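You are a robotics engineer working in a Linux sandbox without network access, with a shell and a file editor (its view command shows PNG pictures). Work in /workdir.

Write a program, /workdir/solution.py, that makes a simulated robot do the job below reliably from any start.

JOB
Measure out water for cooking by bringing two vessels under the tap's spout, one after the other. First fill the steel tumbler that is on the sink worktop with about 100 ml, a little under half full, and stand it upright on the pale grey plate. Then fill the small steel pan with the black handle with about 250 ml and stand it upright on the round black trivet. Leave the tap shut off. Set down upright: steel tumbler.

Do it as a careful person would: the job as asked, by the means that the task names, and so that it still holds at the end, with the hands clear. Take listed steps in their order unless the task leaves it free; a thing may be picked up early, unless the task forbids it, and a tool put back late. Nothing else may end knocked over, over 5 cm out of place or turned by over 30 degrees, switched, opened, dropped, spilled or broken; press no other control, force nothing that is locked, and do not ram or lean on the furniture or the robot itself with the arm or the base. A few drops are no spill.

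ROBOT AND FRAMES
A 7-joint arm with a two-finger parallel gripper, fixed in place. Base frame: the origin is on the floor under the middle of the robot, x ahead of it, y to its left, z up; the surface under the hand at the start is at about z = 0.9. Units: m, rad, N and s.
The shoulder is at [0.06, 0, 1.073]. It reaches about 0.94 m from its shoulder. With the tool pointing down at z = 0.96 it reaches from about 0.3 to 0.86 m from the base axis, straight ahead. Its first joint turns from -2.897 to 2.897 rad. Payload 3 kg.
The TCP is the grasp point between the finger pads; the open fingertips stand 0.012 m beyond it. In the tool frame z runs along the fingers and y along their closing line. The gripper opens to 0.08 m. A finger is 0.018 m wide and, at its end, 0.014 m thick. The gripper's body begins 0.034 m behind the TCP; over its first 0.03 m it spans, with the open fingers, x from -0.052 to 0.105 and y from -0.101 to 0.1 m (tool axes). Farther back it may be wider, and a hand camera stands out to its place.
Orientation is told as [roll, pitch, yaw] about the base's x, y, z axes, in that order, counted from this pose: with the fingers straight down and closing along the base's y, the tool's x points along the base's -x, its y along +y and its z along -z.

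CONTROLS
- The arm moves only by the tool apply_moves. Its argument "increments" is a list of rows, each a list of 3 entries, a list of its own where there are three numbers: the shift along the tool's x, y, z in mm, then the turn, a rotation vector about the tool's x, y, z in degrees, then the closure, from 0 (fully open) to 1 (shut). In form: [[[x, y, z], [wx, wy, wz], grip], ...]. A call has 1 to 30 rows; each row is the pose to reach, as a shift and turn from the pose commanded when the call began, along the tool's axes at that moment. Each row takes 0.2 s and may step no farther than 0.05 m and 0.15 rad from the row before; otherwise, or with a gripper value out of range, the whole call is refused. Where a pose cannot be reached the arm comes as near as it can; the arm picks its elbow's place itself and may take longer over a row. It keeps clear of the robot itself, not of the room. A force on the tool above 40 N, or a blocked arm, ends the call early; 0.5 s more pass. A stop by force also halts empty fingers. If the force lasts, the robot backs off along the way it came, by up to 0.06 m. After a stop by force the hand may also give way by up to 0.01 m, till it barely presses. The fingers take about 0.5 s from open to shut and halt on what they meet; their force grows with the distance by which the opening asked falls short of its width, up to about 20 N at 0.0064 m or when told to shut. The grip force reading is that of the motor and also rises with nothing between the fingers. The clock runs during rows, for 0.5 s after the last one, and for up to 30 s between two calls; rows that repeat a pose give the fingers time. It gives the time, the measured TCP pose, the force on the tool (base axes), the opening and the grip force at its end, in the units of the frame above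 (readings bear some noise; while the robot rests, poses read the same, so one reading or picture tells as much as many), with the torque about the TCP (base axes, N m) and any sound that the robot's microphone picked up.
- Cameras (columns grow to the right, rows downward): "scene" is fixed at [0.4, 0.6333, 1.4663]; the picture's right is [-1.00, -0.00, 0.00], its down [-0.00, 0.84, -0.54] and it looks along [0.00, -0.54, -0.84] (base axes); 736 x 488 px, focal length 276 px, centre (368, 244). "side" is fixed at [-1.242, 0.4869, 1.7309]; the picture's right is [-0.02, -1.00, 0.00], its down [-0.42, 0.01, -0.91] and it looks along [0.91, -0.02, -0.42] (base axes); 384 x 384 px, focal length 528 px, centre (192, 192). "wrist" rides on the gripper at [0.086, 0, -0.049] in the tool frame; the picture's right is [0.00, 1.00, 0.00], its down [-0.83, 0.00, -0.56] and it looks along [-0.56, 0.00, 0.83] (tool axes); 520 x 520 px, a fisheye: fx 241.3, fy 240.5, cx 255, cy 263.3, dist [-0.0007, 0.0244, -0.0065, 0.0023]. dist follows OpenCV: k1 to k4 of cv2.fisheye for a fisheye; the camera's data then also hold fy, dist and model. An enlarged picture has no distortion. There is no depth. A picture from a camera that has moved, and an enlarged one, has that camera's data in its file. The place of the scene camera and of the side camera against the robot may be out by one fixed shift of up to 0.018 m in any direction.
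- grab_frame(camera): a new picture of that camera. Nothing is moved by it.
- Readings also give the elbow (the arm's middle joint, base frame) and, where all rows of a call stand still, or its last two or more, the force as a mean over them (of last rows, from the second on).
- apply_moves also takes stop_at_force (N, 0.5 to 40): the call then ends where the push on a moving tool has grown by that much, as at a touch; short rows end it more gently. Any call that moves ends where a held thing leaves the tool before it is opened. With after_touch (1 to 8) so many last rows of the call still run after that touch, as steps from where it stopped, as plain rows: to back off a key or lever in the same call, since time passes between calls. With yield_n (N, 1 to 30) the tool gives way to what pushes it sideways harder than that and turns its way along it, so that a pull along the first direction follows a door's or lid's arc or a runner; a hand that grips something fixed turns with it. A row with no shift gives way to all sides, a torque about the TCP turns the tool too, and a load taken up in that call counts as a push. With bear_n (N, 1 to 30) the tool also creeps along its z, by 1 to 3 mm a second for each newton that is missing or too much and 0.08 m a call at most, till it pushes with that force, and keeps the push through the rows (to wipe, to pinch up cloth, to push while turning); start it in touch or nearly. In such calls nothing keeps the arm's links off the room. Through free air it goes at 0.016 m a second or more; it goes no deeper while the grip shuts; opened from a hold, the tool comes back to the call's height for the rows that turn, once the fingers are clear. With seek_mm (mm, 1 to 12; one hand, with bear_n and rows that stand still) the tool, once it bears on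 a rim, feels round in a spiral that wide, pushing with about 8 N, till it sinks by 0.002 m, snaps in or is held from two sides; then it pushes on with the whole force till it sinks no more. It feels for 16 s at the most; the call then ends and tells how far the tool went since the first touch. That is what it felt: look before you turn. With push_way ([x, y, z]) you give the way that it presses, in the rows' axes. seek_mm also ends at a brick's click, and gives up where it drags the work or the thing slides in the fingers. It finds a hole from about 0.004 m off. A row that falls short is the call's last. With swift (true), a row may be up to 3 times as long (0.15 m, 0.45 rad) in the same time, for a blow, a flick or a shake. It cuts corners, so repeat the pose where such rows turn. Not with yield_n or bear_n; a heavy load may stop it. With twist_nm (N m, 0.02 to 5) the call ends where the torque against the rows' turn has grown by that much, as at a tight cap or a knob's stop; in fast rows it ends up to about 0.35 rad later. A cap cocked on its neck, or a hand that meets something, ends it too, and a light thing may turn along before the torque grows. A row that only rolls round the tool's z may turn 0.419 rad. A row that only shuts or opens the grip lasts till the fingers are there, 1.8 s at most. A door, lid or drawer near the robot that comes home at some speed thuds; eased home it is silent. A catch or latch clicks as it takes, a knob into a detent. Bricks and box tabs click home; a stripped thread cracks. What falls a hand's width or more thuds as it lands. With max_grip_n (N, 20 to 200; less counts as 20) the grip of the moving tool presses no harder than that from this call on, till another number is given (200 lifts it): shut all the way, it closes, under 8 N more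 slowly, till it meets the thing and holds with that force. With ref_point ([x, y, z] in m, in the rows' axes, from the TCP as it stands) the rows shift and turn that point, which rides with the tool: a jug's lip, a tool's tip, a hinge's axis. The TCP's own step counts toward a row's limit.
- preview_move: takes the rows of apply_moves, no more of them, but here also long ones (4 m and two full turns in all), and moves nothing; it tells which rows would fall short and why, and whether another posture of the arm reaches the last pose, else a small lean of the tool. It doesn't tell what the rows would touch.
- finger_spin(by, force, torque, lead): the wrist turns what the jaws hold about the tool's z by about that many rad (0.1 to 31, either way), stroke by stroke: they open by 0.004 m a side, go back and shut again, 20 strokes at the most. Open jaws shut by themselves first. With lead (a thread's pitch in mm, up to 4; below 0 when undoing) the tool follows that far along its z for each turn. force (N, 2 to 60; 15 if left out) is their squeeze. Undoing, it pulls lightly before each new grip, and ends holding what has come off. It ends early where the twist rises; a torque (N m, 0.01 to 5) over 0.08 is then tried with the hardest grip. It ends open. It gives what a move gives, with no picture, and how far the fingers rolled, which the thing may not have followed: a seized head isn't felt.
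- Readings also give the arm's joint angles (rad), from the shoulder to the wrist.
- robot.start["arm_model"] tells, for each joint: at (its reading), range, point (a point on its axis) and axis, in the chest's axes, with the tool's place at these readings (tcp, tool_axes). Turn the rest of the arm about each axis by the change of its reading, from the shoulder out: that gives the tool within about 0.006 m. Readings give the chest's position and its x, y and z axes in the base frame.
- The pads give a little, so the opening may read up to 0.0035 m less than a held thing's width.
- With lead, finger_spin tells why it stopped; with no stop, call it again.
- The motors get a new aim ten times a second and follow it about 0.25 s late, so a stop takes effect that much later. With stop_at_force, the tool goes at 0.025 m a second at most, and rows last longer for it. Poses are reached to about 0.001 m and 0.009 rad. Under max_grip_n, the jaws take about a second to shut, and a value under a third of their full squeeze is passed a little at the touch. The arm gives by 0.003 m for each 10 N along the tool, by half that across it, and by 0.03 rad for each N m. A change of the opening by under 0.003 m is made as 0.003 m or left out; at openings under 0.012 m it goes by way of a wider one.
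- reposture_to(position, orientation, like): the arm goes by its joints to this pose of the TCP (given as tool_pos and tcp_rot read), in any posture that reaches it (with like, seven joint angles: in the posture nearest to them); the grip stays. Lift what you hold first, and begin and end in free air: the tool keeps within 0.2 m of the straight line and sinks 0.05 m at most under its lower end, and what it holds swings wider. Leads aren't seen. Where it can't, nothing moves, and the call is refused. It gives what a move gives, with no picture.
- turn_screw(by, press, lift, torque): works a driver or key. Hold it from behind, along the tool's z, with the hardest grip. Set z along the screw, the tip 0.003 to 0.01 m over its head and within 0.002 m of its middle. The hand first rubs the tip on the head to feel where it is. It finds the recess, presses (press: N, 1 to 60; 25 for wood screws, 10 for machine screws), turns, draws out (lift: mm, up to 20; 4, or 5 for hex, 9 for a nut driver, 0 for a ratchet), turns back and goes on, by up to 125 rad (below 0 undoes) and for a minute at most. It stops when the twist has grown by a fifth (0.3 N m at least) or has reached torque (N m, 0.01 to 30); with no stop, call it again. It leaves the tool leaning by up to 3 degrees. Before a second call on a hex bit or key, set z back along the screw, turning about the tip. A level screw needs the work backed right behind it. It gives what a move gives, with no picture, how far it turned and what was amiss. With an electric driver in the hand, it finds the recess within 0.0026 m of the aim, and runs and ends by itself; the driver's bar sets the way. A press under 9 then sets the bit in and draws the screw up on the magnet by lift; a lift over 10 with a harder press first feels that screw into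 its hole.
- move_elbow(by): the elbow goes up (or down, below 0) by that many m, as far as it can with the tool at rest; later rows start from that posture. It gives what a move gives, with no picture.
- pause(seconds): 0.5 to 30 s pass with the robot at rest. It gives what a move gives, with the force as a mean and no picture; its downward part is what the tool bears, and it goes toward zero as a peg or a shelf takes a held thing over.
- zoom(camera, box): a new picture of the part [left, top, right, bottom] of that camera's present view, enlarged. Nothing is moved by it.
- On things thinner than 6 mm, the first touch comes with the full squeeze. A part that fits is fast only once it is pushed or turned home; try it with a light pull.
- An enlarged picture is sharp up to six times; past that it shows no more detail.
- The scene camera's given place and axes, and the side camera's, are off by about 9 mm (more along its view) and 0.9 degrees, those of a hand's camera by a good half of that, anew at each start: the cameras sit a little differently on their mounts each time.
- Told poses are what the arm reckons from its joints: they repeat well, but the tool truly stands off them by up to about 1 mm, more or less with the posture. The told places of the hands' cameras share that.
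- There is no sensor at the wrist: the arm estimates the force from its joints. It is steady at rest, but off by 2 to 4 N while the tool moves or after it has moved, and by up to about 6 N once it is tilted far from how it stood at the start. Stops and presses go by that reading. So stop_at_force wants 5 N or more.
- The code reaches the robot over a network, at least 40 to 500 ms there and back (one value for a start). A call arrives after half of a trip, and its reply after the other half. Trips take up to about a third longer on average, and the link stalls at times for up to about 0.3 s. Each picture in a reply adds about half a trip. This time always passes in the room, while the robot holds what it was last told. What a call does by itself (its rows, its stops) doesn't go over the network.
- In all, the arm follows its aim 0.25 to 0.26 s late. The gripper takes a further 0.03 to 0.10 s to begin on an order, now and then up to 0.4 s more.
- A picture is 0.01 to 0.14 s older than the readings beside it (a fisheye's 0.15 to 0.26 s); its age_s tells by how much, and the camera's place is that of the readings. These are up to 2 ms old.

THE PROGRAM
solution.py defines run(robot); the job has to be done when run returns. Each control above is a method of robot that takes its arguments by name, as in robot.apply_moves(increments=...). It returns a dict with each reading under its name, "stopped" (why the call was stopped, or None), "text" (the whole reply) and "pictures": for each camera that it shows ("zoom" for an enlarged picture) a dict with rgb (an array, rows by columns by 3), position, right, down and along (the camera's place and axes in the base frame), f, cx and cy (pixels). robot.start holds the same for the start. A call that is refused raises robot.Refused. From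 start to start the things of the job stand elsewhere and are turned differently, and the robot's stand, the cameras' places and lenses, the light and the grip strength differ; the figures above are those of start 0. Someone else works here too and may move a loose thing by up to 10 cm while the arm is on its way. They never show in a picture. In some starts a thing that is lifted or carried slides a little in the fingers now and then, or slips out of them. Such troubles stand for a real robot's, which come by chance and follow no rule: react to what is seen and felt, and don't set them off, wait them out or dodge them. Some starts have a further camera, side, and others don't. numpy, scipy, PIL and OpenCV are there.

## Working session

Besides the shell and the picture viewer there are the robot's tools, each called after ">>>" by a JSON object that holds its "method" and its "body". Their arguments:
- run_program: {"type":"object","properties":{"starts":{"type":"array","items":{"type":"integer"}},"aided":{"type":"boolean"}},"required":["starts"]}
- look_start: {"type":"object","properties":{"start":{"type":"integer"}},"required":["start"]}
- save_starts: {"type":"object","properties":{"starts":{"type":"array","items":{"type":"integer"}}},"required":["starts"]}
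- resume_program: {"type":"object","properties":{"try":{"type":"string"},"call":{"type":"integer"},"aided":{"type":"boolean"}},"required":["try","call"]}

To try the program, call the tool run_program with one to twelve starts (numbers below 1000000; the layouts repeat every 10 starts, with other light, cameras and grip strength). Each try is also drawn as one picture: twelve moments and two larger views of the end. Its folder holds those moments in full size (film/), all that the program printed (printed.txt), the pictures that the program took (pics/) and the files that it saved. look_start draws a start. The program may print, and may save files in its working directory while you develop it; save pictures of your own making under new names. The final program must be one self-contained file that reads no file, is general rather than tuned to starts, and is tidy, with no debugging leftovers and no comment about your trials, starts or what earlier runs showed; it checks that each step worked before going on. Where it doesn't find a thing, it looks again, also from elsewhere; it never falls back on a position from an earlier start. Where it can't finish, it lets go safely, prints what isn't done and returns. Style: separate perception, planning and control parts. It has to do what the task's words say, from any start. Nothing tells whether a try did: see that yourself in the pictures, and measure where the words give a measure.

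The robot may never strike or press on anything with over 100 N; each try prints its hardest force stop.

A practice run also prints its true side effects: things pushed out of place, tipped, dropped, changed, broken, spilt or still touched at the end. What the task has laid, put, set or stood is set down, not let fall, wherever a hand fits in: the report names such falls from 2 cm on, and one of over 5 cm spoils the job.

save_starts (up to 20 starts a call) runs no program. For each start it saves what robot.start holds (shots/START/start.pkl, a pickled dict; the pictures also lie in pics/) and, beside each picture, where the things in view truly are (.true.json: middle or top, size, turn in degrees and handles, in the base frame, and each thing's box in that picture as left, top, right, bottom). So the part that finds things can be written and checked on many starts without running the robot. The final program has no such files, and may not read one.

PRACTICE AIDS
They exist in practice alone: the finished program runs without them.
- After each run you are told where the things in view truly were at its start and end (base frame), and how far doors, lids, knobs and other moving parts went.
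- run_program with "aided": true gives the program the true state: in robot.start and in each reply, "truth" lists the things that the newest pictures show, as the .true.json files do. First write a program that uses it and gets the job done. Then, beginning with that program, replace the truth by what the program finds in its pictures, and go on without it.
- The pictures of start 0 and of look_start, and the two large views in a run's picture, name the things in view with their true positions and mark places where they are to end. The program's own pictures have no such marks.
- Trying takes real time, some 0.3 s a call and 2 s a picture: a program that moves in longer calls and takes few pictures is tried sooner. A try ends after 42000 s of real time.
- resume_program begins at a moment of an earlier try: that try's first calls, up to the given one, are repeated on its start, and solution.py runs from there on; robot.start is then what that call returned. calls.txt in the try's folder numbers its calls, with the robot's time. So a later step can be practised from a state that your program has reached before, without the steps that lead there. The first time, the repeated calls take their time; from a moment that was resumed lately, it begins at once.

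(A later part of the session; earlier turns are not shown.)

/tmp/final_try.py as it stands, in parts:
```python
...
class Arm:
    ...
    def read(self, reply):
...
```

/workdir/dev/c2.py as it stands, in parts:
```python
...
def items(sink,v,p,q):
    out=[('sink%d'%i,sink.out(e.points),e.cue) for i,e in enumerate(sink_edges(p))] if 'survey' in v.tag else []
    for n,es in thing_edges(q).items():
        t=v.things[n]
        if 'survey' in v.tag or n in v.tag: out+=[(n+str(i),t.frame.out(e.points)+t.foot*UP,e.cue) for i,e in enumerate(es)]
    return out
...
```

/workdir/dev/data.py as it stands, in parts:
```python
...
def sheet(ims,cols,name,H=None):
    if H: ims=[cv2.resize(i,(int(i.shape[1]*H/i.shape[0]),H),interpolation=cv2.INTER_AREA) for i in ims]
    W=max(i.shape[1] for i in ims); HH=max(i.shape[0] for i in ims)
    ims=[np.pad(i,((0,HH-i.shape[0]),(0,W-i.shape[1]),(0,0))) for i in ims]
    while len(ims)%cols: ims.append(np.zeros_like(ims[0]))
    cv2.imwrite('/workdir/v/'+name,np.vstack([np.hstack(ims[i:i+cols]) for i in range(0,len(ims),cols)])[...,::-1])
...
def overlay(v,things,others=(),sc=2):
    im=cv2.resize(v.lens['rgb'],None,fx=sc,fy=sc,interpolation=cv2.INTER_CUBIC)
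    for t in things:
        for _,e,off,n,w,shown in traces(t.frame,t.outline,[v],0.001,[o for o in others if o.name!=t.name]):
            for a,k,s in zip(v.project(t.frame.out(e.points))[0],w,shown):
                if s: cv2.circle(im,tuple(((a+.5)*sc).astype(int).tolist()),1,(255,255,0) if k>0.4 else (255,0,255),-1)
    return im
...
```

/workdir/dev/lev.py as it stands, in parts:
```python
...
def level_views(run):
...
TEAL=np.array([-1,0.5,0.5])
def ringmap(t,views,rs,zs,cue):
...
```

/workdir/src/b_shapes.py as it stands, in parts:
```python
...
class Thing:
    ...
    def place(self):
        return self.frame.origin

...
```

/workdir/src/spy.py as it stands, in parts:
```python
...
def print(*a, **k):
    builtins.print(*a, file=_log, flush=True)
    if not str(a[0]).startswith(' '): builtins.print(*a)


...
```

>>> {"method": "resume_program", "body": {"try": "032_start222", "call": 127, "aided": true}}

```text
start 222: the program ran to its end; ended at 348 s after 37 calls; force stops 0; side effects: none; picture: runs/035_start222/film.png
truly, at the start (base frame, m): steel tumbler middle [0.451, 0.516, 0.947], turned -142.0 degrees; side plate middle [0.261, 0.658, 0.911], turned -45.0 degrees; milk pan middle [0.27, 0.402, 0.949], turned -135.0 degrees; trivet middle [0.009, 0.558, 0.909], turned 162.0 degrees; tap spout middle [0.706, 0.369, 1.172], turned to 0.0 degrees (shut 0.0, open 60.0); washing-up liquid middle [0.481, 0.707, 1.012], turned -45.0 degrees; sponge middle [0.554, 0.626, 0.918]; plug middle [0.638, 0.539, 0.916], turned -45.0 degrees
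truly, at the end (base frame, m): steel tumbler middle [0.263, 0.657, 0.952], turned -86.0 degrees; side plate middle [0.261, 0.658, 0.911], turned -45.0 degrees; milk pan middle [0.007, 0.482, 0.967], turned -91.0 degrees; trivet middle [0.009, 0.558, 0.909], turned 162.0 degrees; tongs middle [-0.363, 0.614, 0.915], turned 115.0 degrees; ladle middle [-0.244, 0.718, 0.944], turned 127.0 degrees; mixer speed dial middle [0.012, 0.903, 0.985], turned to 0.0 degrees (shut 0.0, open 120.0); mixer jar middle [0.095, 0.951, 1.153], turned -45.0 degrees
truly, parts that move: tap spout turns from 0 (shut) to 60 (open) degrees: 0 at the start, 0 to 0 on the way, 0 at the end; tap lever turns from 0 (shut) to 40 (open) degrees: 0 at the start, 0 to 5.4 on the way, 0 at the end; mixer speed dial turns from 0 (shut) to 120 (open) degrees: 0 at the start, 0 to 0 on the way, 0 at the end
```

>>> {"method": "resume_program", "body": {"try": "032_start233", "call": 139, "aided": true}}

```text
start 233: the program ran to its end; ended at 346 s after 39 calls; force stops 0; side effects: none; picture: runs/036_start233/film.png
truly, at the start (base frame, m): steel tumbler middle [0.653, 0.079, 0.947], turned -28.0 degrees; side plate middle [0.6, 0.28, 0.911], turned -90.0 degrees; milk pan middle [0.425, 0.093, 0.949], turned 180.0 degrees; trivet middle [0.386, 0.377, 0.909], turned -3.0 degrees; tap spout middle [0.71, -0.239, 1.172], turned to 0.0 degrees (shut 0.0, open 60.0); tap lever middle [0.788, -0.298, 0.972], turned to 0.0 degrees (shut 0.0, open 40.0)
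truly, at the end (base frame, m): steel tumbler middle [0.597, 0.279, 0.952], turned -91.0 degrees; side plate middle [0.6, 0.28, 0.911], turned -90.0 degrees; milk pan middle [0.329, 0.425, 0.967], turned 145.0 degrees; trivet middle [0.386, 0.377, 0.909], turned -3.0 degrees; tongs middle [0.128, 0.691, 0.915], turned 70.0 degrees; mixer speed dial middle [0.597, 0.63, 0.985], turned to 0.0 degrees (shut 0.0, open 120.0); ladle middle [0.285, 0.68, 0.944], turned 82.0 degrees; mixer jar middle [0.69, 0.605, 1.153], turned -90.0 degrees
truly, parts that move: tap spout turns from 0 (shut) to 60 (open) degrees: 0 at the start, 0 to 0 on the way, 0 at the end; tap lever turns from 0 (shut) to 40 (open) degrees: 0 at the start, 0 to 5.5 on the way, 0 at the end; mixer speed dial turns from 0 (shut) to 120 (open) degrees: 0 at the start, 0 to 0 on the way, 0 at the end
```

```bash
cd /workdir; ls runs | tail -6; cd dev; python3 lev.py 034_start211 035_start222 036_start233
```

```text
032_start288
032_start299
033_start200
034_start211
035_start222
036_start233
034_start211 steel tumbler 2 r 0.0284 z 0.0496 score 0.036
034_start211 pan 2 r 0.0639 z 0.0264 score 0.039
035_start222 steel tumbler 2 r 0.0286 z 0.0496 score 0.054
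035_start222 pan 2 r 0.0633 z 0.0280 score 0.063
036_start233 steel tumbler 2 r 0.0288 z 0.0496 score 0.048
036_start233 pan 2 r 0.0633 z 0.0280 score 0.063
```

```bash
cd /workdir/dev; cat lev.py; ls -la lev.png
```

```text
exec(open('data.py').read())
import re,ast
def level_views(run):
    txt=open(f'/workdir/runs/{run}/log.txt').read()
    m=re.search(r'MOUNT (\[.*\])',txt)
    if not m: return {}
    mount=np.array(ast.literal_eval(m[1]))
    ds=[d for d in load(run) if 'level' in d['tag']]
    out={}
    zs=[d for d in ds if 'zoom' in d['pictures']]; ws=[d for d in ds if 'wrist' in d['pictures']]
    for name,k in (('steel tumbler',0),('pan',2)):
        m=re.search(r'PLACE '+name+r' (\[.*\])',txt)
        if m and len(zs)>k:
            shape=PAN if name=='pan' else TUMBLER
            views=[mk(d,mount,'zoom') for d in zs[k:k+2]]
            t=shape.at(ast.literal_eval(m[1]), true_thing(zs[k]['known'],shape).frame.heading)
            t=replace(t,frame=align(t.frame,t.rings,views,(0.003,0.002,0.001)))
            out[name]=(t,views,[mk(d,mount) for d in ws[k:k+2]])
    return out
TEAL=np.array([-1,0.5,0.5])
def ringmap(t,views,rs,zs,cue):
    a=level(rad(np.arange(0,360,2.0)))
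    M=np.zeros((len(zs),len(rs)))
    for v in views:
        for i,z in enumerate(zs):
            P=t.place+rs[:,None,None]*a+z*UP
            px,sh=v.project(P)
            # visible through the mouth
            s=(t.place[2]+t.height-0.004-v.position[2])/(P[...,2]-v.position[2])
            mouth=v.position+s[...,None]*(P-v.position)
            vis=length(mouth[...,:2]-t.place[:2])<(0.031 if t.wall else 0.062)
            c=v.sample(px)
            d=np.zeros(c.shape[:2]); k=2
            diff=c[:-2*k]-c[2*k:]
            d[k:-k]=diff@cue if cue is not None else np.minimum(length(diff),0.15)
            M[i]+=(d*vis).sum(1)/np.maximum(vis.sum(1),60)
    return M/len(views)
if __name__=='__main__':
    ims=[]
    for run in sys.argv[1:]:
        for name,(t,views,_) in level_views(run).items():
            rs=np.arange(0.018,0.036,0.0002) if t.wall else np.arange(0.045,0.072,0.0003)
            zs=np.arange(-0.004,0.075,0.0008)
            M=ringmap(t,views,rs,zs,TEAL); N=ringmap(t,views,rs,zs,None)
            i,j=np.unravel_index(M.argmax(),M.shape)
            print(run,name,len(views),'r %.4f z %.4f score %.3f'%(rs[j],zs[i],M.max()))
            for v in views:
                im=v.lens['rgb'].copy()
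                for p in v.project(t.place+rs[j]*level(rad(np.arange(0,360,15)))+zs[i]*UP)[0]: cv2.circle(im,tuple(np.round(p).astype(int).tolist()),1,(255,0,0),-1)
                ims.append(im)
            if len(views)==1: ims.append(0*im)
            for A in (M,N):
                g=np.clip((A-A.min())/(A.max()-A.min())*255,0,255).astype(np.uint8)[::-1]
                ims.append(cv2.resize(np.dstack([g]*3),(520,520),interpolation=cv2.INTER_NEAREST))
    sheet(ims[:16],4,'lev.png',H=400)ls: cannot access 'lev.png': No such file or directory
```

View /workdir/dev/lev.png

```text
The path /workdir/dev/lev.png does not exist. Please provide a valid path.
```

```bash
cd /workdir/dev; grep -n "def sheet" -A14 data.py; find /workdir -name lev.png
```

```text
22:def sheet(ims,cols,name,H=None):
23-    if H: ims=[cv2.resize(i,(int(i.shape[1]*H/i.shape[0]),H),interpolation=cv2.INTER_AREA) for i in ims]
24-    W=max(i.shape[1] for i in ims); HH=max(i.shape[0] for i in ims)
25-    ims=[np.pad(i,((0,HH-i.shape[0]),(0,W-i.shape[1]),(0,0))) for i in ims]
26-    while len(ims)%cols: ims.append(np.zeros_like(ims[0]))
27-    cv2.imwrite('/workdir/v/'+name,np.vstack([np.hstack(ims[i:i+cols]) for i in range(0,len(ims),cols)])[...,::-1])
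28-def mk(d,mount,cam='wrist'): return View(d['pictures'][cam],d['axes'],mount)
29-def overlay(v,things,others=(),sc=2):
30-    im=cv2.resize(v.lens['rgb'],None,fx=sc,fy=sc,interpolation=cv2.INTER_CUBIC)
31-    for t in things:
32-        for _,e,off,n,w,shown in traces(t.frame,t.outline,[v],0.001,[o for o in others if o.name!=t.name]):
33-            for a,k,s in zip(v.project(t.frame.out(e.points))[0],w,shown):
34-                if s: cv2.circle(im,tuple(((a+.5)*sc).astype(int).tolist()),1,(255,255,0) if k>0.4 else (255,0,255),-1)
35-    return im
36-import re
/workdir/v/lev.png
```

View /workdir/v/lev.png

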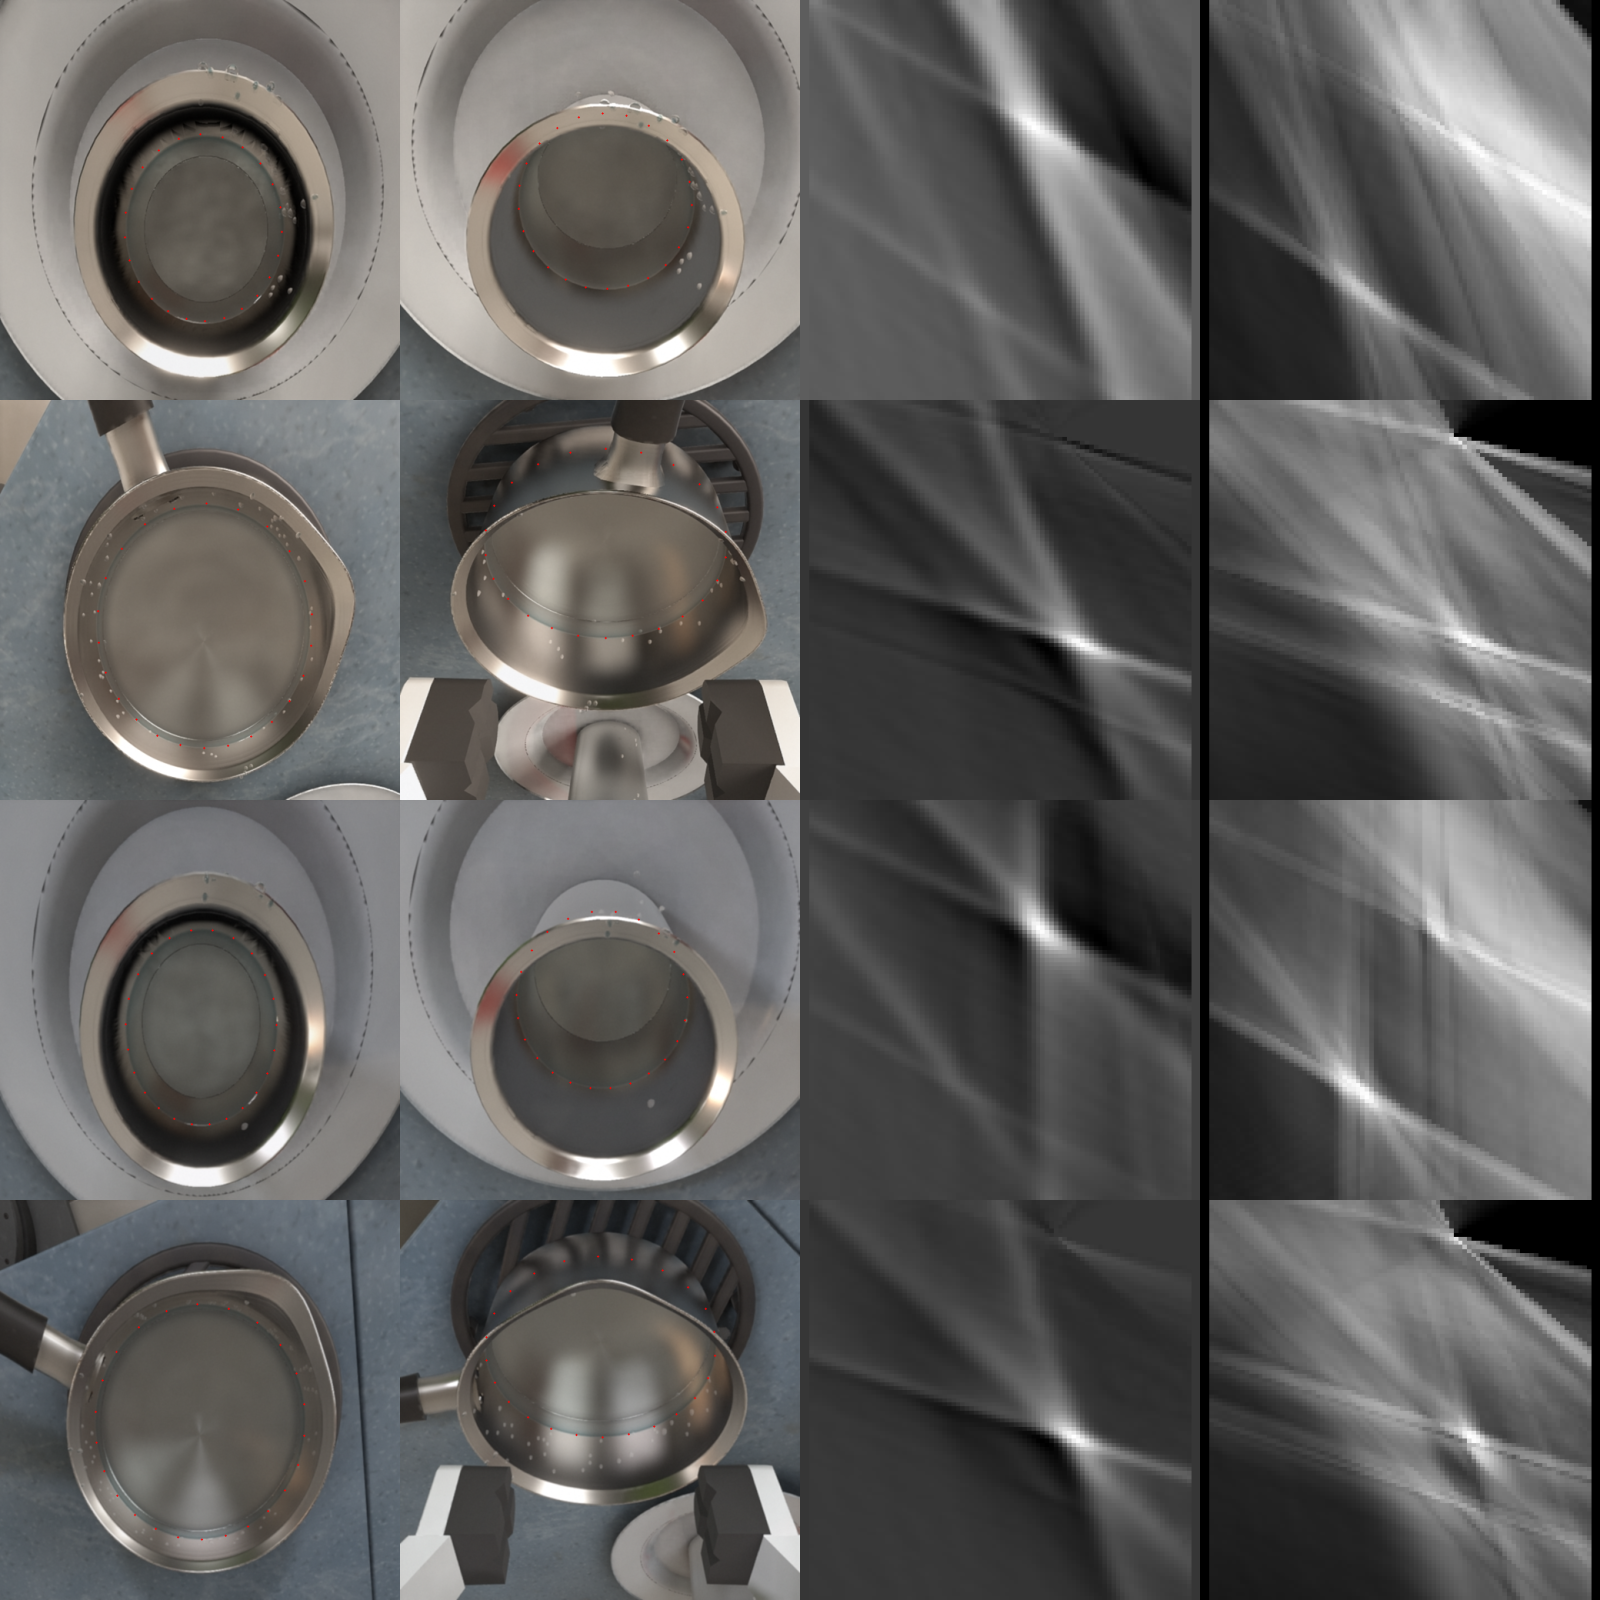

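>>> {"method": "resume_program", "body": {"try": "032_start244", "call": 126, "aided": true}}

```text
start 244: the program ran to its end; ended at 328 s after 31 calls; force stops 0; side effects: none; picture: runs/037_start244/film.png
truly, at the start (base frame, m): steel tumbler middle [0.342, 0.62, 0.947], turned 131.0 degrees; side plate middle [0.212, 0.733, 0.911], turned -46.0 degrees; milk pan middle [0.235, 0.437, 0.949], turned -135.0 degrees; trivet middle [0.017, 0.591, 0.909], turned -130.0 degrees; washing-up liquid middle [0.445, 0.742, 1.012], turned -45.0 degrees
truly, at the end (base frame, m): steel tumbler middle [0.211, 0.729, 0.952], turned -135.0 degrees; side plate middle [0.212, 0.733, 0.911], turned -46.0 degrees; milk pan middle [-0.052, 0.572, 0.967], turned -162.0 degrees; trivet middle [0.017, 0.591, 0.909], turned -130.0 degrees; mixer speed dial middle [-0.023, 0.939, 0.985], turned to 0.0 degrees (shut 0.0, open 120.0); ladle middle [-0.279, 0.753, 0.944], turned 127.0 degrees; tongs middle [-0.398, 0.65, 0.915], turned 115.0 degrees; mixer jar middle [0.06, 0.986, 1.153], turned -45.0 degrees; mixer middle [0.042, 1.004, 0.975], turned -45.0 degrees
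truly, parts that move: tap spout turns from 0 (shut) to 60 (open) degrees: 0 at the start, 0 to 0 on the way, 0 at the end; tap lever turns from 0 (shut) to 40 (open) degrees: 0 at the start, 0 to 6.1 on the way, 0 at the end; mixer speed dial turns from 0 (shut) to 120 (open) degrees: 0 at the start, 0 to 0 on the way, 0 at the end
```

>>> {"method": "resume_program", "body": {"try": "032_start255", "call": 121, "aided": true}}

```text
start 255: the program ran to its end; ended at 317 s after 37 calls; force stops 0; side effects: none; picture: runs/038_start255/film.png
truly, at the start (base frame, m): steel tumbler middle [0.433, 0.595, 0.947], turned 133.0 degrees; side plate middle [0.262, 0.658, 0.911], turned -45.0 degrees; milk pan middle [0.27, 0.402, 0.949], turned -135.0 degrees; trivet middle [0.003, 0.535, 0.909], turned 32.0 degrees; washing-up liquid middle [0.481, 0.707, 1.012], turned -45.0 degrees
truly, at the end (base frame, m): steel tumbler middle [0.267, 0.657, 0.952], turned 176.0 degrees; side plate middle [0.262, 0.658, 0.911], turned -45.0 degrees; milk pan middle [-0.057, 0.573, 0.967], turned 149.0 degrees; trivet middle [0.003, 0.535, 0.909], turned 32.0 degrees; tongs middle [-0.362, 0.614, 0.915], turned 115.0 degrees; ladle middle [-0.244, 0.718, 0.944], turned 127.0 degrees
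truly, parts that move: tap spout turns from 0 (shut) to 60 (open) degrees: 0 at the start, 0 to 0 on the way, 0 at the end; tap lever turns from 0 (shut) to 40 (open) degrees: 0 at the start, 0 to 5 on the way, -0 at the end; mixer speed dial turns from 0 (shut) to 120 (open) degrees: 0 at the start, 0 to 0 on the way, 0 at the end
```

>>> {"method": "resume_program", "body": {"try": "032_start266", "call": 139, "aided": true}}

```text
start 266: the program ran to its end; ended at 331 s after 30 calls; force stops 0; side effects: none; picture: runs/039_start266/film.png
truly, at the start (base frame, m): steel tumbler middle [0.481, 0.621, 0.947], turned 46.0 degrees; side plate middle [0.291, 0.719, 0.911], turned 145.0 degrees; milk pan middle [0.305, 0.437, 0.949], turned -135.0 degrees; trivet middle [0.069, 0.554, 0.909], turned -48.0 degrees; tap spout middle [0.741, 0.404, 1.172], turned to 0.0 degrees (shut 0.0, open 60.0)
truly, at the end (base frame, m): steel tumbler middle [0.291, 0.719, 0.952], turned 90.0 degrees; side plate middle [0.291, 0.719, 0.911], turned 144.0 degrees; milk pan middle [0.002, 0.531, 0.967], turned -157.0 degrees; trivet middle [0.069, 0.554, 0.909], turned -48.0 degrees; tongs middle [-0.327, 0.65, 0.915], turned 115.0 degrees
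truly, parts that move: tap spout turns from 0 (shut) to 60 (open) degrees: 0 at the start, 0 to 0 on the way, 0 at the end; tap lever turns from 0 (shut) to 40 (open) degrees: 0 at the start, 0 to 5.5 on the way, -0 at the end; crockery unit drawer slides from 0 (shut) to 475 (open) mm: 0 at the start, 0 to 0 on the way, 0 at the end; mixer speed dial turns from 0 (shut) to 120 (open) degrees: 0 at the start, 0 to 0 on the way, 0 at the end
```

```bash
cd /workdir/dev; python3 lev.py 037_start244 038_start255 039_start266
```

```text
037_start244 steel tumbler 2 r 0.0306 z 0.0376 score 0.035
037_start244 pan 2 r 0.0639 z 0.0264 score 0.054
038_start255 steel tumbler 2 r 0.0286 z 0.0456 score 0.068
038_start255 pan 2 r 0.0636 z 0.0256 score 0.048
039_start266 steel tumbler 2 r 0.0290 z 0.0496 score 0.047
039_start266 pan 2 r 0.0636 z 0.0272 score 0.046
```

>>> {"method": "resume_program", "body": {"try": "032_start277", "call": 119, "aided": true}}

```text
start 277: the program ran to its end; ended at 340 s after 31 calls; force stops 0; side effects: none; picture: runs/040_start277/film.png
truly, at the start (base frame, m): steel tumbler middle [0.694, 0.105, 0.947], turned 179.0 degrees; side plate middle [0.578, 0.341, 0.911], turned -65.0 degrees; milk pan middle [0.49, 0.085, 0.949], turned 5.0 degrees; trivet middle [0.336, 0.377, 0.909], turned 2.0 degrees; tap spout middle [0.71, -0.239, 1.172], turned to 0.0 degrees (shut 0.0, open 60.0); tap lever middle [0.788, -0.298, 0.972], turned to 0.0 degrees (shut 0.0, open 40.0)
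truly, at the end (base frame, m): steel tumbler middle [0.58, 0.336, 0.952], turned -27.0 degrees; side plate middle [0.578, 0.341, 0.911], turned -65.0 degrees; milk pan middle [0.316, 0.445, 0.967], turned 108.0 degrees; trivet middle [0.336, 0.377, 0.909], turned 2.0 degrees; tongs middle [0.128, 0.691, 0.915], turned 70.0 degrees; ladle middle [0.285, 0.68, 0.944], turned 82.0 degrees; mixer speed dial middle [0.597, 0.63, 0.985], turned to 0.0 degrees (shut 0.0, open 120.0)
truly, parts that move: tap spout turns from 0 (shut) to 60 (open) degrees: 0 at the start, 0 to 0 on the way, 0 at the end; tap lever turns from 0 (shut) to 40 (open) degrees: 0 at the start, 0 to 6 on the way, -0 at the end; mixer speed dial turns from 0 (shut) to 120 (open) degrees: 0 at the start, 0 to 0 on the way, 0 at the end
```

>>> {"method": "resume_program", "body": {"try": "032_start288", "call": 118, "aided": true}}

```text
start 288: the program ran to its end; ended at 353 s after 39 calls; force stops 0; side effects: none; picture: runs/041_start288/film.png
truly, at the start (base frame, m): steel tumbler middle [0.45, 0.646, 0.947], turned 96.0 degrees; side plate middle [0.262, 0.728, 0.911], turned -45.0 degrees; milk pan middle [0.27, 0.473, 0.949], turned -135.0 degrees; trivet middle [0.021, 0.61, 0.909], turned -122.0 degrees
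truly, at the end (base frame, m): steel tumbler middle [0.264, 0.728, 0.952], turned 141.0 degrees; side plate middle [0.262, 0.728, 0.911], turned -45.0 degrees; milk pan middle [-0.048, 0.591, 0.967], turned -162.0 degrees; trivet middle [0.021, 0.61, 0.909], turned -122.0 degrees; tongs middle [-0.362, 0.685, 0.915], turned 115.0 degrees; ladle middle [-0.244, 0.788, 0.944], turned 127.0 degrees; mixer speed dial middle [0.012, 0.974, 0.985], turned to 0.0 degrees (shut 0.0, open 120.0); mixer jar middle [0.095, 1.022, 1.153], turned -45.0 degrees
truly, parts that move: tap spout turns from 0 (shut) to 60 (open) degrees: 0 at the start, 0 to 0 on the way, 0 at the end; tap lever turns from 0 (shut) to 40 (open) degrees: 0 at the start, 0 to 5.3 on the way, 0 at the end; mixer speed dial turns from 0 (shut) to 120 (open) degrees: 0 at the start, 0 to 0 on the way, 0 at the end; crockery unit drawer slides from 0 (shut) to 475 (open) mm: 0 at the start, 0 to 0 on the way, 0 at the end
```

>>> {"method": "resume_program", "body": {"try": "032_start299", "call": 118, "aided": true}}

```text
start 299: the program ran to its end; ended at 350 s after 31 calls; force stops 0; side effects: none; picture: runs/042_start299/film.png
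truly, at the start (base frame, m): steel tumbler middle [0.67, 0.102, 0.947], turned -151.0 degrees; side plate middle [0.604, 0.333, 0.911], turned -91.0 degrees; milk pan middle [0.425, 0.093, 0.949], turned 180.0 degrees; trivet middle [0.376, 0.336, 0.909], turned 78.0 degrees; tap spout middle [0.71, -0.239, 1.172], turned to 0.0 degrees (shut 0.0, open 60.0); tap lever middle [0.788, -0.298, 0.972], turned to 0.0 degrees (shut 0.0, open 40.0); plug middle [0.782, -0.07, 0.916], turned -90.0 degrees
truly, at the end (base frame, m): steel tumbler middle [0.604, 0.331, 0.952], turned -140.0 degrees; side plate middle [0.604, 0.333, 0.911], turned -91.0 degrees; milk pan middle [0.309, 0.361, 0.967], turned 161.0 degrees; trivet middle [0.376, 0.336, 0.909], turned 78.0 degrees; mixer speed dial middle [0.597, 0.63, 0.985], turned to 0.0 degrees (shut 0.0, open 120.0); ladle middle [0.285, 0.68, 0.944], turned 82.0 degrees
truly, parts that move: tap spout turns from 0 (shut) to 60 (open) degrees: 0 at the start, 0 to 0 on the way, 0 at the end; tap lever turns from 0 (shut) to 40 (open) degrees: 0 at the start, 0 to 5 on the way, 0 at the end; mixer speed dial turns from 0 (shut) to 120 (open) degrees: 0 at the start, 0 to 0 on the way, 0 at the end
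```

```bash
cd /workdir; cp solution.py src/old/measure_build.py; cp src/old/final_032.py solution.py; cmp solution.py src/old/final_032.py && echo restored; ls runs | tail -4
```

```text
restored
039_start266
040_start277
041_start288
042_start299
```

```bash
cd /workdir; cmp solution.py src/old/final_032.py && echo final in place; cd dev; python3 lev.py 040_start277 041_start288 042_start299; cp ../v/lev.png ../v/lev_b.png; python3 lev.py 037_start244 038_start255; for r in 244 255; do echo == $r; cat ../runs/032_start$r/printed.txt; done
```

```text
final in place
040_start277 steel tumbler 2 r 0.0290 z 0.0496 score 0.067
040_start277 pan 2 r 0.0636 z 0.0272 score 0.064
041_start288 steel tumbler 2 r 0.0290 z 0.0464 score 0.042
041_start288 pan 2 r 0.0639 z 0.0272 score 0.061
042_start299 steel tumbler 2 r 0.0282 z 0.0504 score 0.047
042_start299 pan 2 r 0.0633 z 0.0272 score 0.060
037_start244 steel tumbler 2 r 0.0306 z 0.0376 score 0.035
037_start244 pan 2 r 0.0639 z 0.0264 score 0.054
038_start255 steel tumbler 2 r 0.0286 z 0.0456 score 0.068
038_start255 pan 2 r 0.0636 z 0.0256 score 0.048
== 244
steel tumbler: about 100 ml
pan: about 250 ml
Done: both vessels are filled and stand in their places, and the tap is shut
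== 255
steel tumbler: about 100 ml
pan: about 250 ml
Done: both vessels are filled and stand in their places, and the tap is shut
```

View /workdir/v/lev.png

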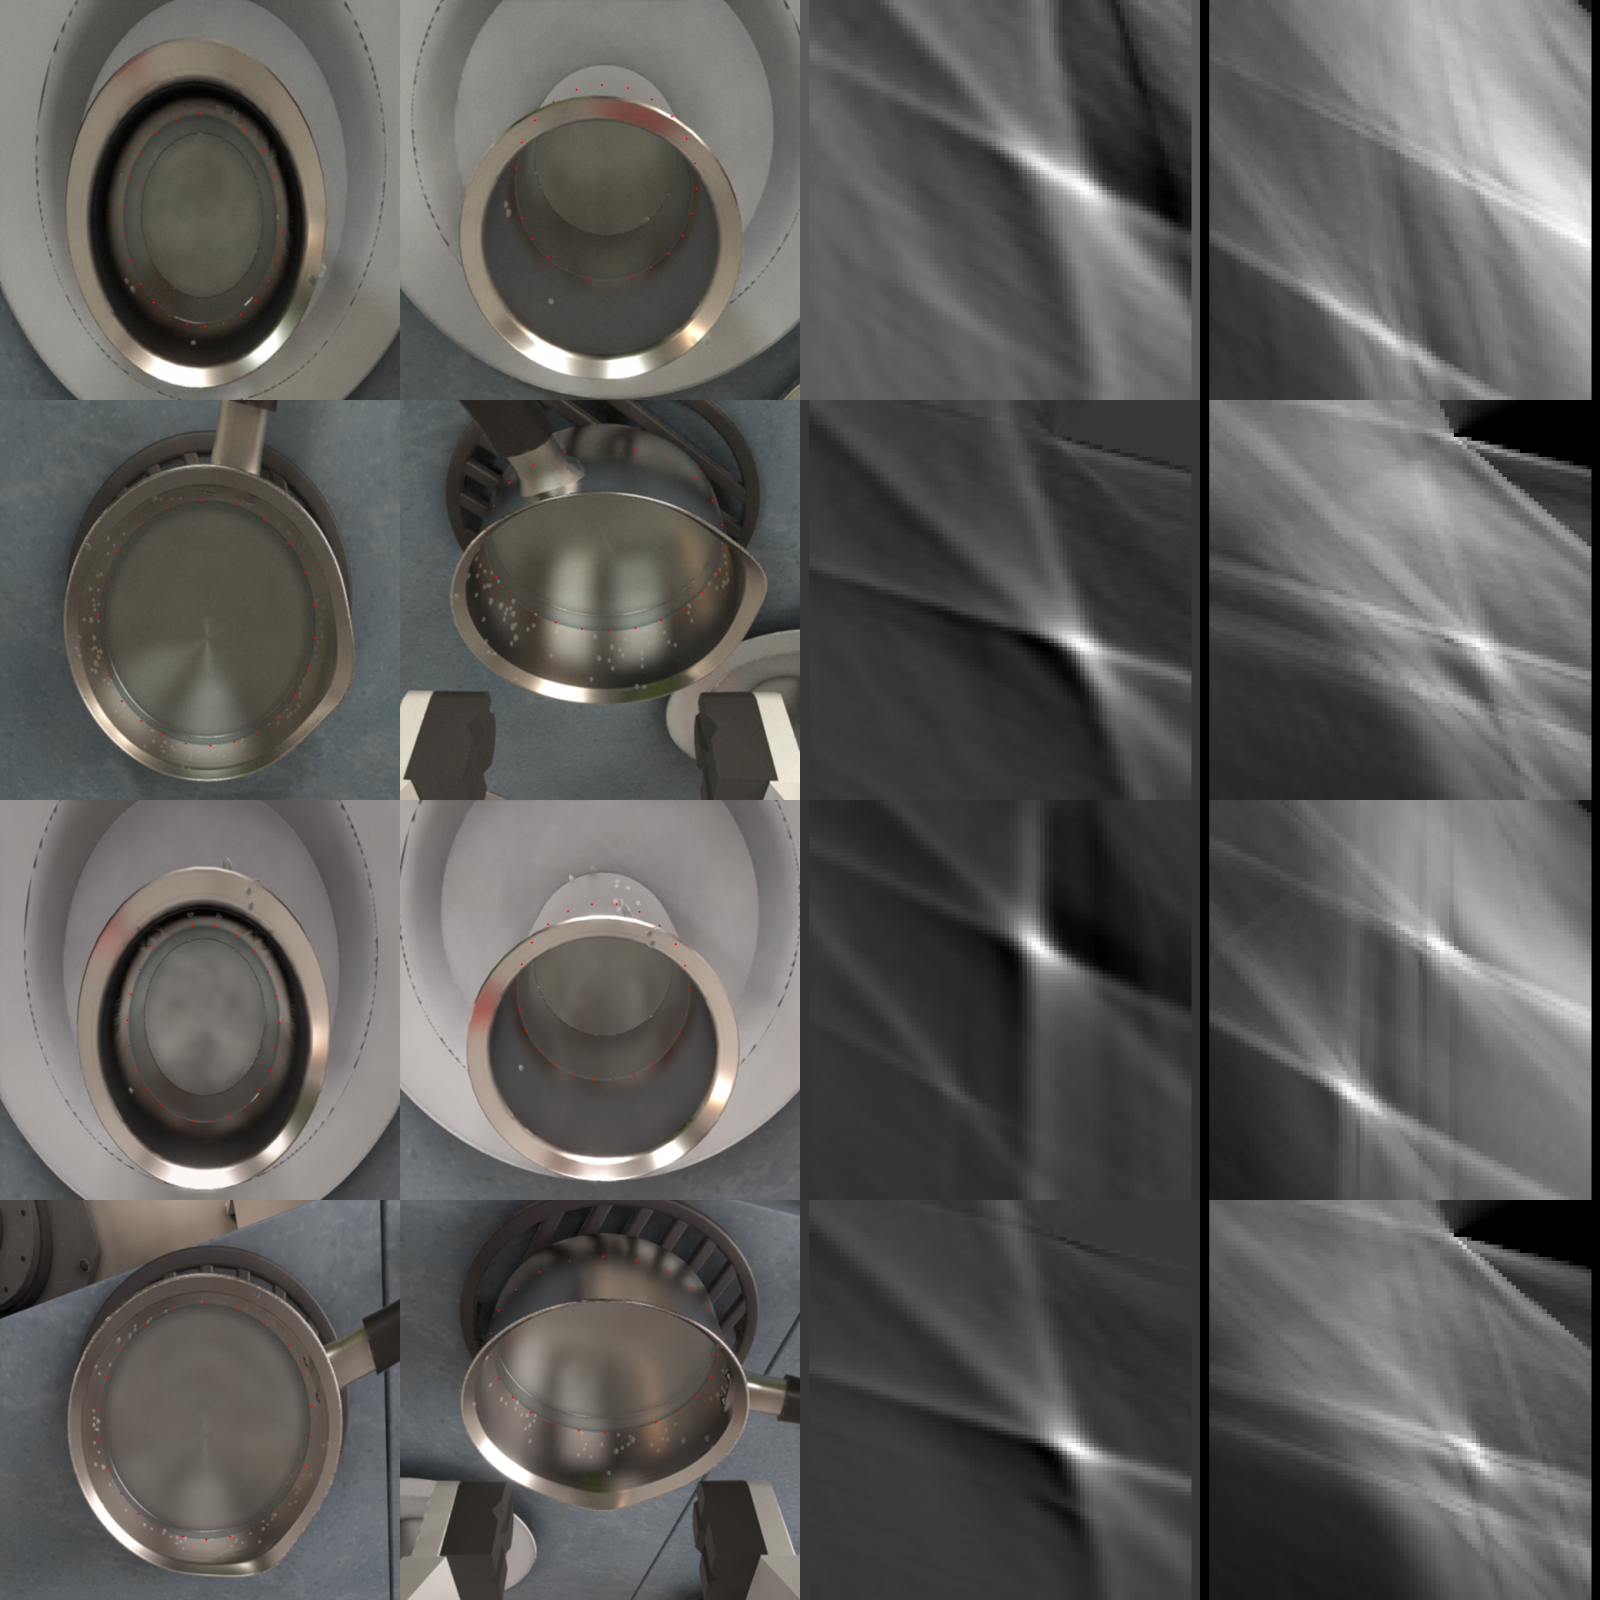

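```bash
cd /workdir/dev; cat > lev2.py <<'EOF'
src=open('lev.py').read().split("if __name__")[0]
exec(src)
for run in sys.argv[1:]:
    lv=level_views(run)
    t,views,_=lv['steel tumbler']
    rs=np.arange(0.018,0.036,0.0002); zs=np.arange(-0.004,0.075,0.0004)
    M=ringmap(t,views,rs,zs,TEAL); N=ringmap(t,views[1:],rs,zs,None); M2=ringmap(t,views[1:],rs,zs,TEAL)
    j=np.argmin(abs(rs-0.0287)); k=np.argmin(abs(rs-0.0248))
    low=zs<0.025
    zw=zs[M[:,j].argmax()]; zw2=zs[M2[:,j].argmax()]; zb=zs[low][N[low,k].argmax()]
    print(run,'wall-held z %.4f (slanted view alone %.4f) floor z %.4f depth %.4f  -> %.0f ml; score %.3f of best %.3f'%(zw,zw2,zb,zw2-zb,100+(zw-0.049)*2700,M[:,j].max(),M.max()))
EOF
python3 lev2.py 033_start200 034_start211 035_start222 036_start233 037_start244 038_start255 039_start266 040_start277 041_start288 042_start299
```

```text
033_start200 wall-held z 0.0488 (slanted view alone 0.0484) floor z 0.0192 depth 0.0292  -> 99 ml; score 0.057 of best 0.059
034_start211 wall-held z 0.0488 (slanted view alone 0.0488) floor z 0.0184 depth 0.0304  -> 99 ml; score 0.034 of best 0.036
035_start222 wall-held z 0.0488 (slanted view alone 0.0488) floor z 0.0188 depth 0.0300  -> 99 ml; score 0.054 of best 0.054
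036_start233 wall-held z 0.0492 (slanted view alone 0.0492) floor z 0.0188 depth 0.0304  -> 101 ml; score 0.048 of best 0.049
037_start244 wall-held z 0.0424 (slanted view alone 0.0424) floor z 0.0124 depth 0.0300  -> 82 ml; score 0.031 of best 0.035
038_start255 wall-held z 0.0452 (slanted view alone 0.0452) floor z 0.0164 depth 0.0288  -> 90 ml; score 0.066 of best 0.068
039_start266 wall-held z 0.0500 (slanted view alone 0.0496) floor z 0.0188 depth 0.0308  -> 103 ml; score 0.046 of best 0.047
040_start277 wall-held z 0.0504 (slanted view alone 0.0500) floor z 0.0176 depth 0.0324  -> 104 ml; score 0.067 of best 0.067
041_start288 wall-held z 0.0472 (slanted view alone 0.0472) floor z 0.0164 depth 0.0308  -> 95 ml; score 0.042 of best 0.043
042_start299 wall-held z 0.0488 (slanted view alone 0.0484) floor z 0.0188 depth 0.0296  -> 99 ml; score 0.044 of best 0.047
```

```bash
cd /workdir; ls runs/032_start244; sed -n 40,85p runs/032_start244/calls.txt | cut -c1-170; grep -n "PLACE\|MOUNT" runs/037_start244/log.txt | cut -c1-200; grep -n "TAP_FLOW\|LEVER_PLAY" solution.py
```

```text
calls.txt
film
film.png
pics
printed.txt
solution.py
40 83.0 s grab_frame
41 84.8 s apply_moves
42 86.5 s pause
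43 88.2 s pause
44 89.8 s pause
45 91.5 s pause
46 93.2 s pause
47 94.9 s pause
48 96.6 s pause
49 98.7 s apply_moves
50 105.5 s apply_moves
51 105.6 s grab_frame
52 108.2 s apply_moves
53 108.4 s grab_frame
54 111.8 s apply_moves
55 112.9 s apply_moves
56 115.8 s apply_moves
57 116.0 s grab_frame
58 117.2 s apply_moves
59 123.9 s apply_moves
60 124.1 s grab_frame
61 128.7 s apply_moves
62 128.8 s grab_frame
63 131.5 s apply_moves
64 133.9 s apply_moves
65 134.1 s grab_frame
66 135.7 s apply_moves
67 138.1 s apply_moves
68 138.3 s grab_frame
69 142.9 s apply_moves
70 143.1 s grab_frame
71 146.1 s apply_moves
72 147.4 s apply_moves
73 149.3 s apply_moves
74 153.1 s apply_moves
75 154.8 s apply_moves
76 156.4 s pause
77 158.1 s pause
78 159.8 s pause
79 161.5 s pause
80 163.2 s pause
81 164.9 s pause
82 166.5 s pause
83 168.2 s pause
84 169.9 s pause
85 171.6 s pause
38:   MOUNT [0.003192617159341071, 0.0033148997558597724, 0.0014760981446308938, -0.0014213892621180394, 0.0006417555562634312, -0.00358307873614829]
39:   PLACE steel tumbler [0.21316654756941017, 0.7313500857408216, 0.905]
48:   PLACE pan [0.020855640057785656, 0.5924039335938376, 0.918]
124:LEVER_PLAY = rad(1.0)            # no water comes up to this angle
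125:TAP_FLOW = 88.0                  # ml/s for each rad past it
1176:        began, expected = arm.time, TAP_FLOW * (self.lever - LEVER_PLAY)
```

```bash
cd /workdir; cmp solution.py src/old/final_032.py && echo "same as the tested file"; python3 -c "import ast;ast.parse(open('solution.py').read());print('parses')"; wc -l solution.py; grep -n -i "truth\|open(\|pickle\|imwrite\|debug\|DEV\b\|trial\|start [0-9]\|earlier run" solution.py; grep -n "^import\|^from\|^# ---\|^# ===" solution.py; sed -n 1,22p solution.py
```

```text
same as the tested file
parses
1294 solution.py
11:import time
12:from dataclasses import dataclass, replace
14:import cv2
15:import numpy as np
16:from scipy.spatial.transform import Rotation
27:# ---------------------------------------------------------------- geometry
84:# ------------------------------------------------------- the things' shapes
200:# -------------------------------------------------------------- perception
538:# ---------------------------------------------------------------- planning
834:# ----------------------------------------------------------------- control
930:# ----------------------------------------------------------------- the job
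"""Measure water from the tap into a tumbler and a pan.

The tap is set to a thin stream of known flow. Each vessel is held under it for
the time that its amount takes, while the arm checks the growing weight, and is
stood on its place. Then the tap is shut.

Parts: geometry, the things' shapes, perception, planning, control, the job.
A pose is [x, y, z, yaw, lean]: the hand is turned by yaw about the vertical,
and its fingers lean from straight down toward that heading.
"""
import time
from dataclasses import dataclass, replace

import cv2
import numpy as np
from scipy.spatial.transform import Rotation


class Trouble(Exception):
    """A step of the job cannot be done."""
```

```bash
cd /workdir/dev; cat > lev3.py <<'EOF'
src=open('lev.py').read().split("if __name__")[0]
exec(src)
ends={'033_start200':None,'034_start211':(.601,.328),'035_start222':(.263,.657),'036_start233':(.597,.279),'037_start244':(.211,.729),'038_start255':(.267,.657),'039_start266':(.291,.719),'040_start277':(.580,.336),'041_start288':(.264,.728),'042_start299':(.604,.331)}
ims=[]
for run,xy in ends.items():
    t,views,_=level_views(run)['steel tumbler']
    print(run,'fitted place',np.round(t.place,4),'true xy',xy, '' if xy is None else np.round((t.place[:2]-xy)*1000,1))
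    if run[-3:] in ('244','222'):
        ims+=[overlay(v,[t],sc=1) for v in views]
sheet(ims,4,'lev_c.png',H=400)
EOF
python3 lev3.py
```

```text
033_start200 fitted place [0.2178 0.698  0.905 ] true xy None 
034_start211 fitted place [0.6009 0.3276 0.905 ] true xy (0.601, 0.328) [-0.1 -0.4]
035_start222 fitted place [0.2637 0.6565 0.905 ] true xy (0.263, 0.657) [ 0.7 -0.5]
036_start233 fitted place [0.597  0.2797 0.905 ] true xy (0.597, 0.279) [0.  0.7]
037_start244 fitted place [0.2119 0.7308 0.905 ] true xy (0.211, 0.729) [0.9 1.8]
038_start255 fitted place [0.268  0.6578 0.905 ] true xy (0.267, 0.657) [1.  0.8]
039_start266 fitted place [0.2905 0.719  0.905 ] true xy (0.291, 0.719) [-0.5  0. ]
040_start277 fitted place [0.5806 0.3352 0.905 ] true xy (0.58, 0.336) [ 0.6 -0.8]
041_start288 fitted place [0.2644 0.7288 0.905 ] true xy (0.264, 0.728) [0.4 0.8]
042_start299 fitted place [0.6045 0.331  0.905 ] true xy (0.604, 0.331) [0.5 0. ]
```

View /workdir/v/lev_c.png

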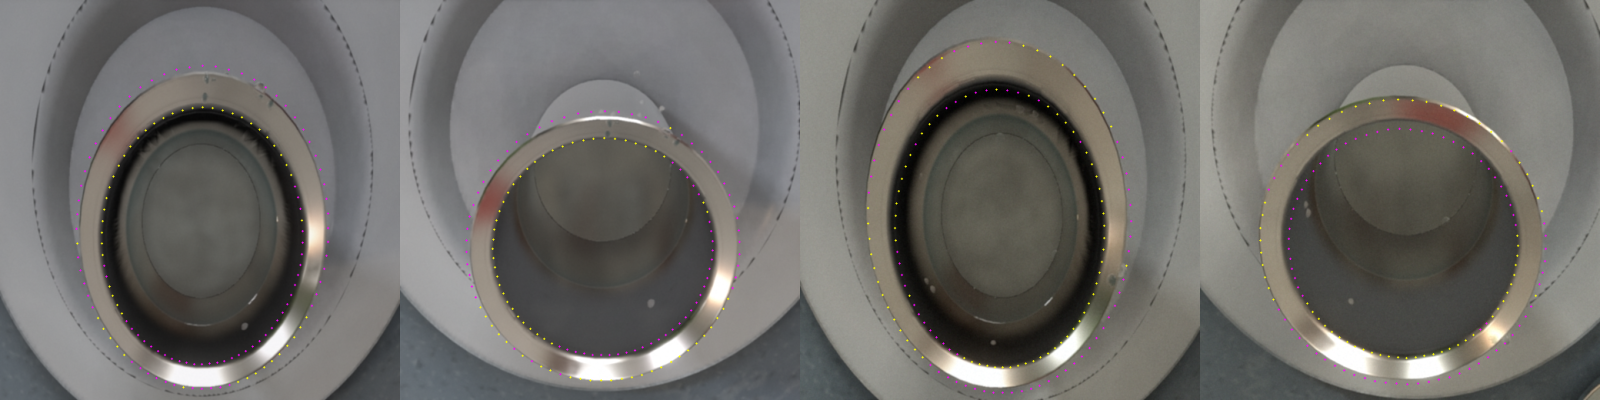

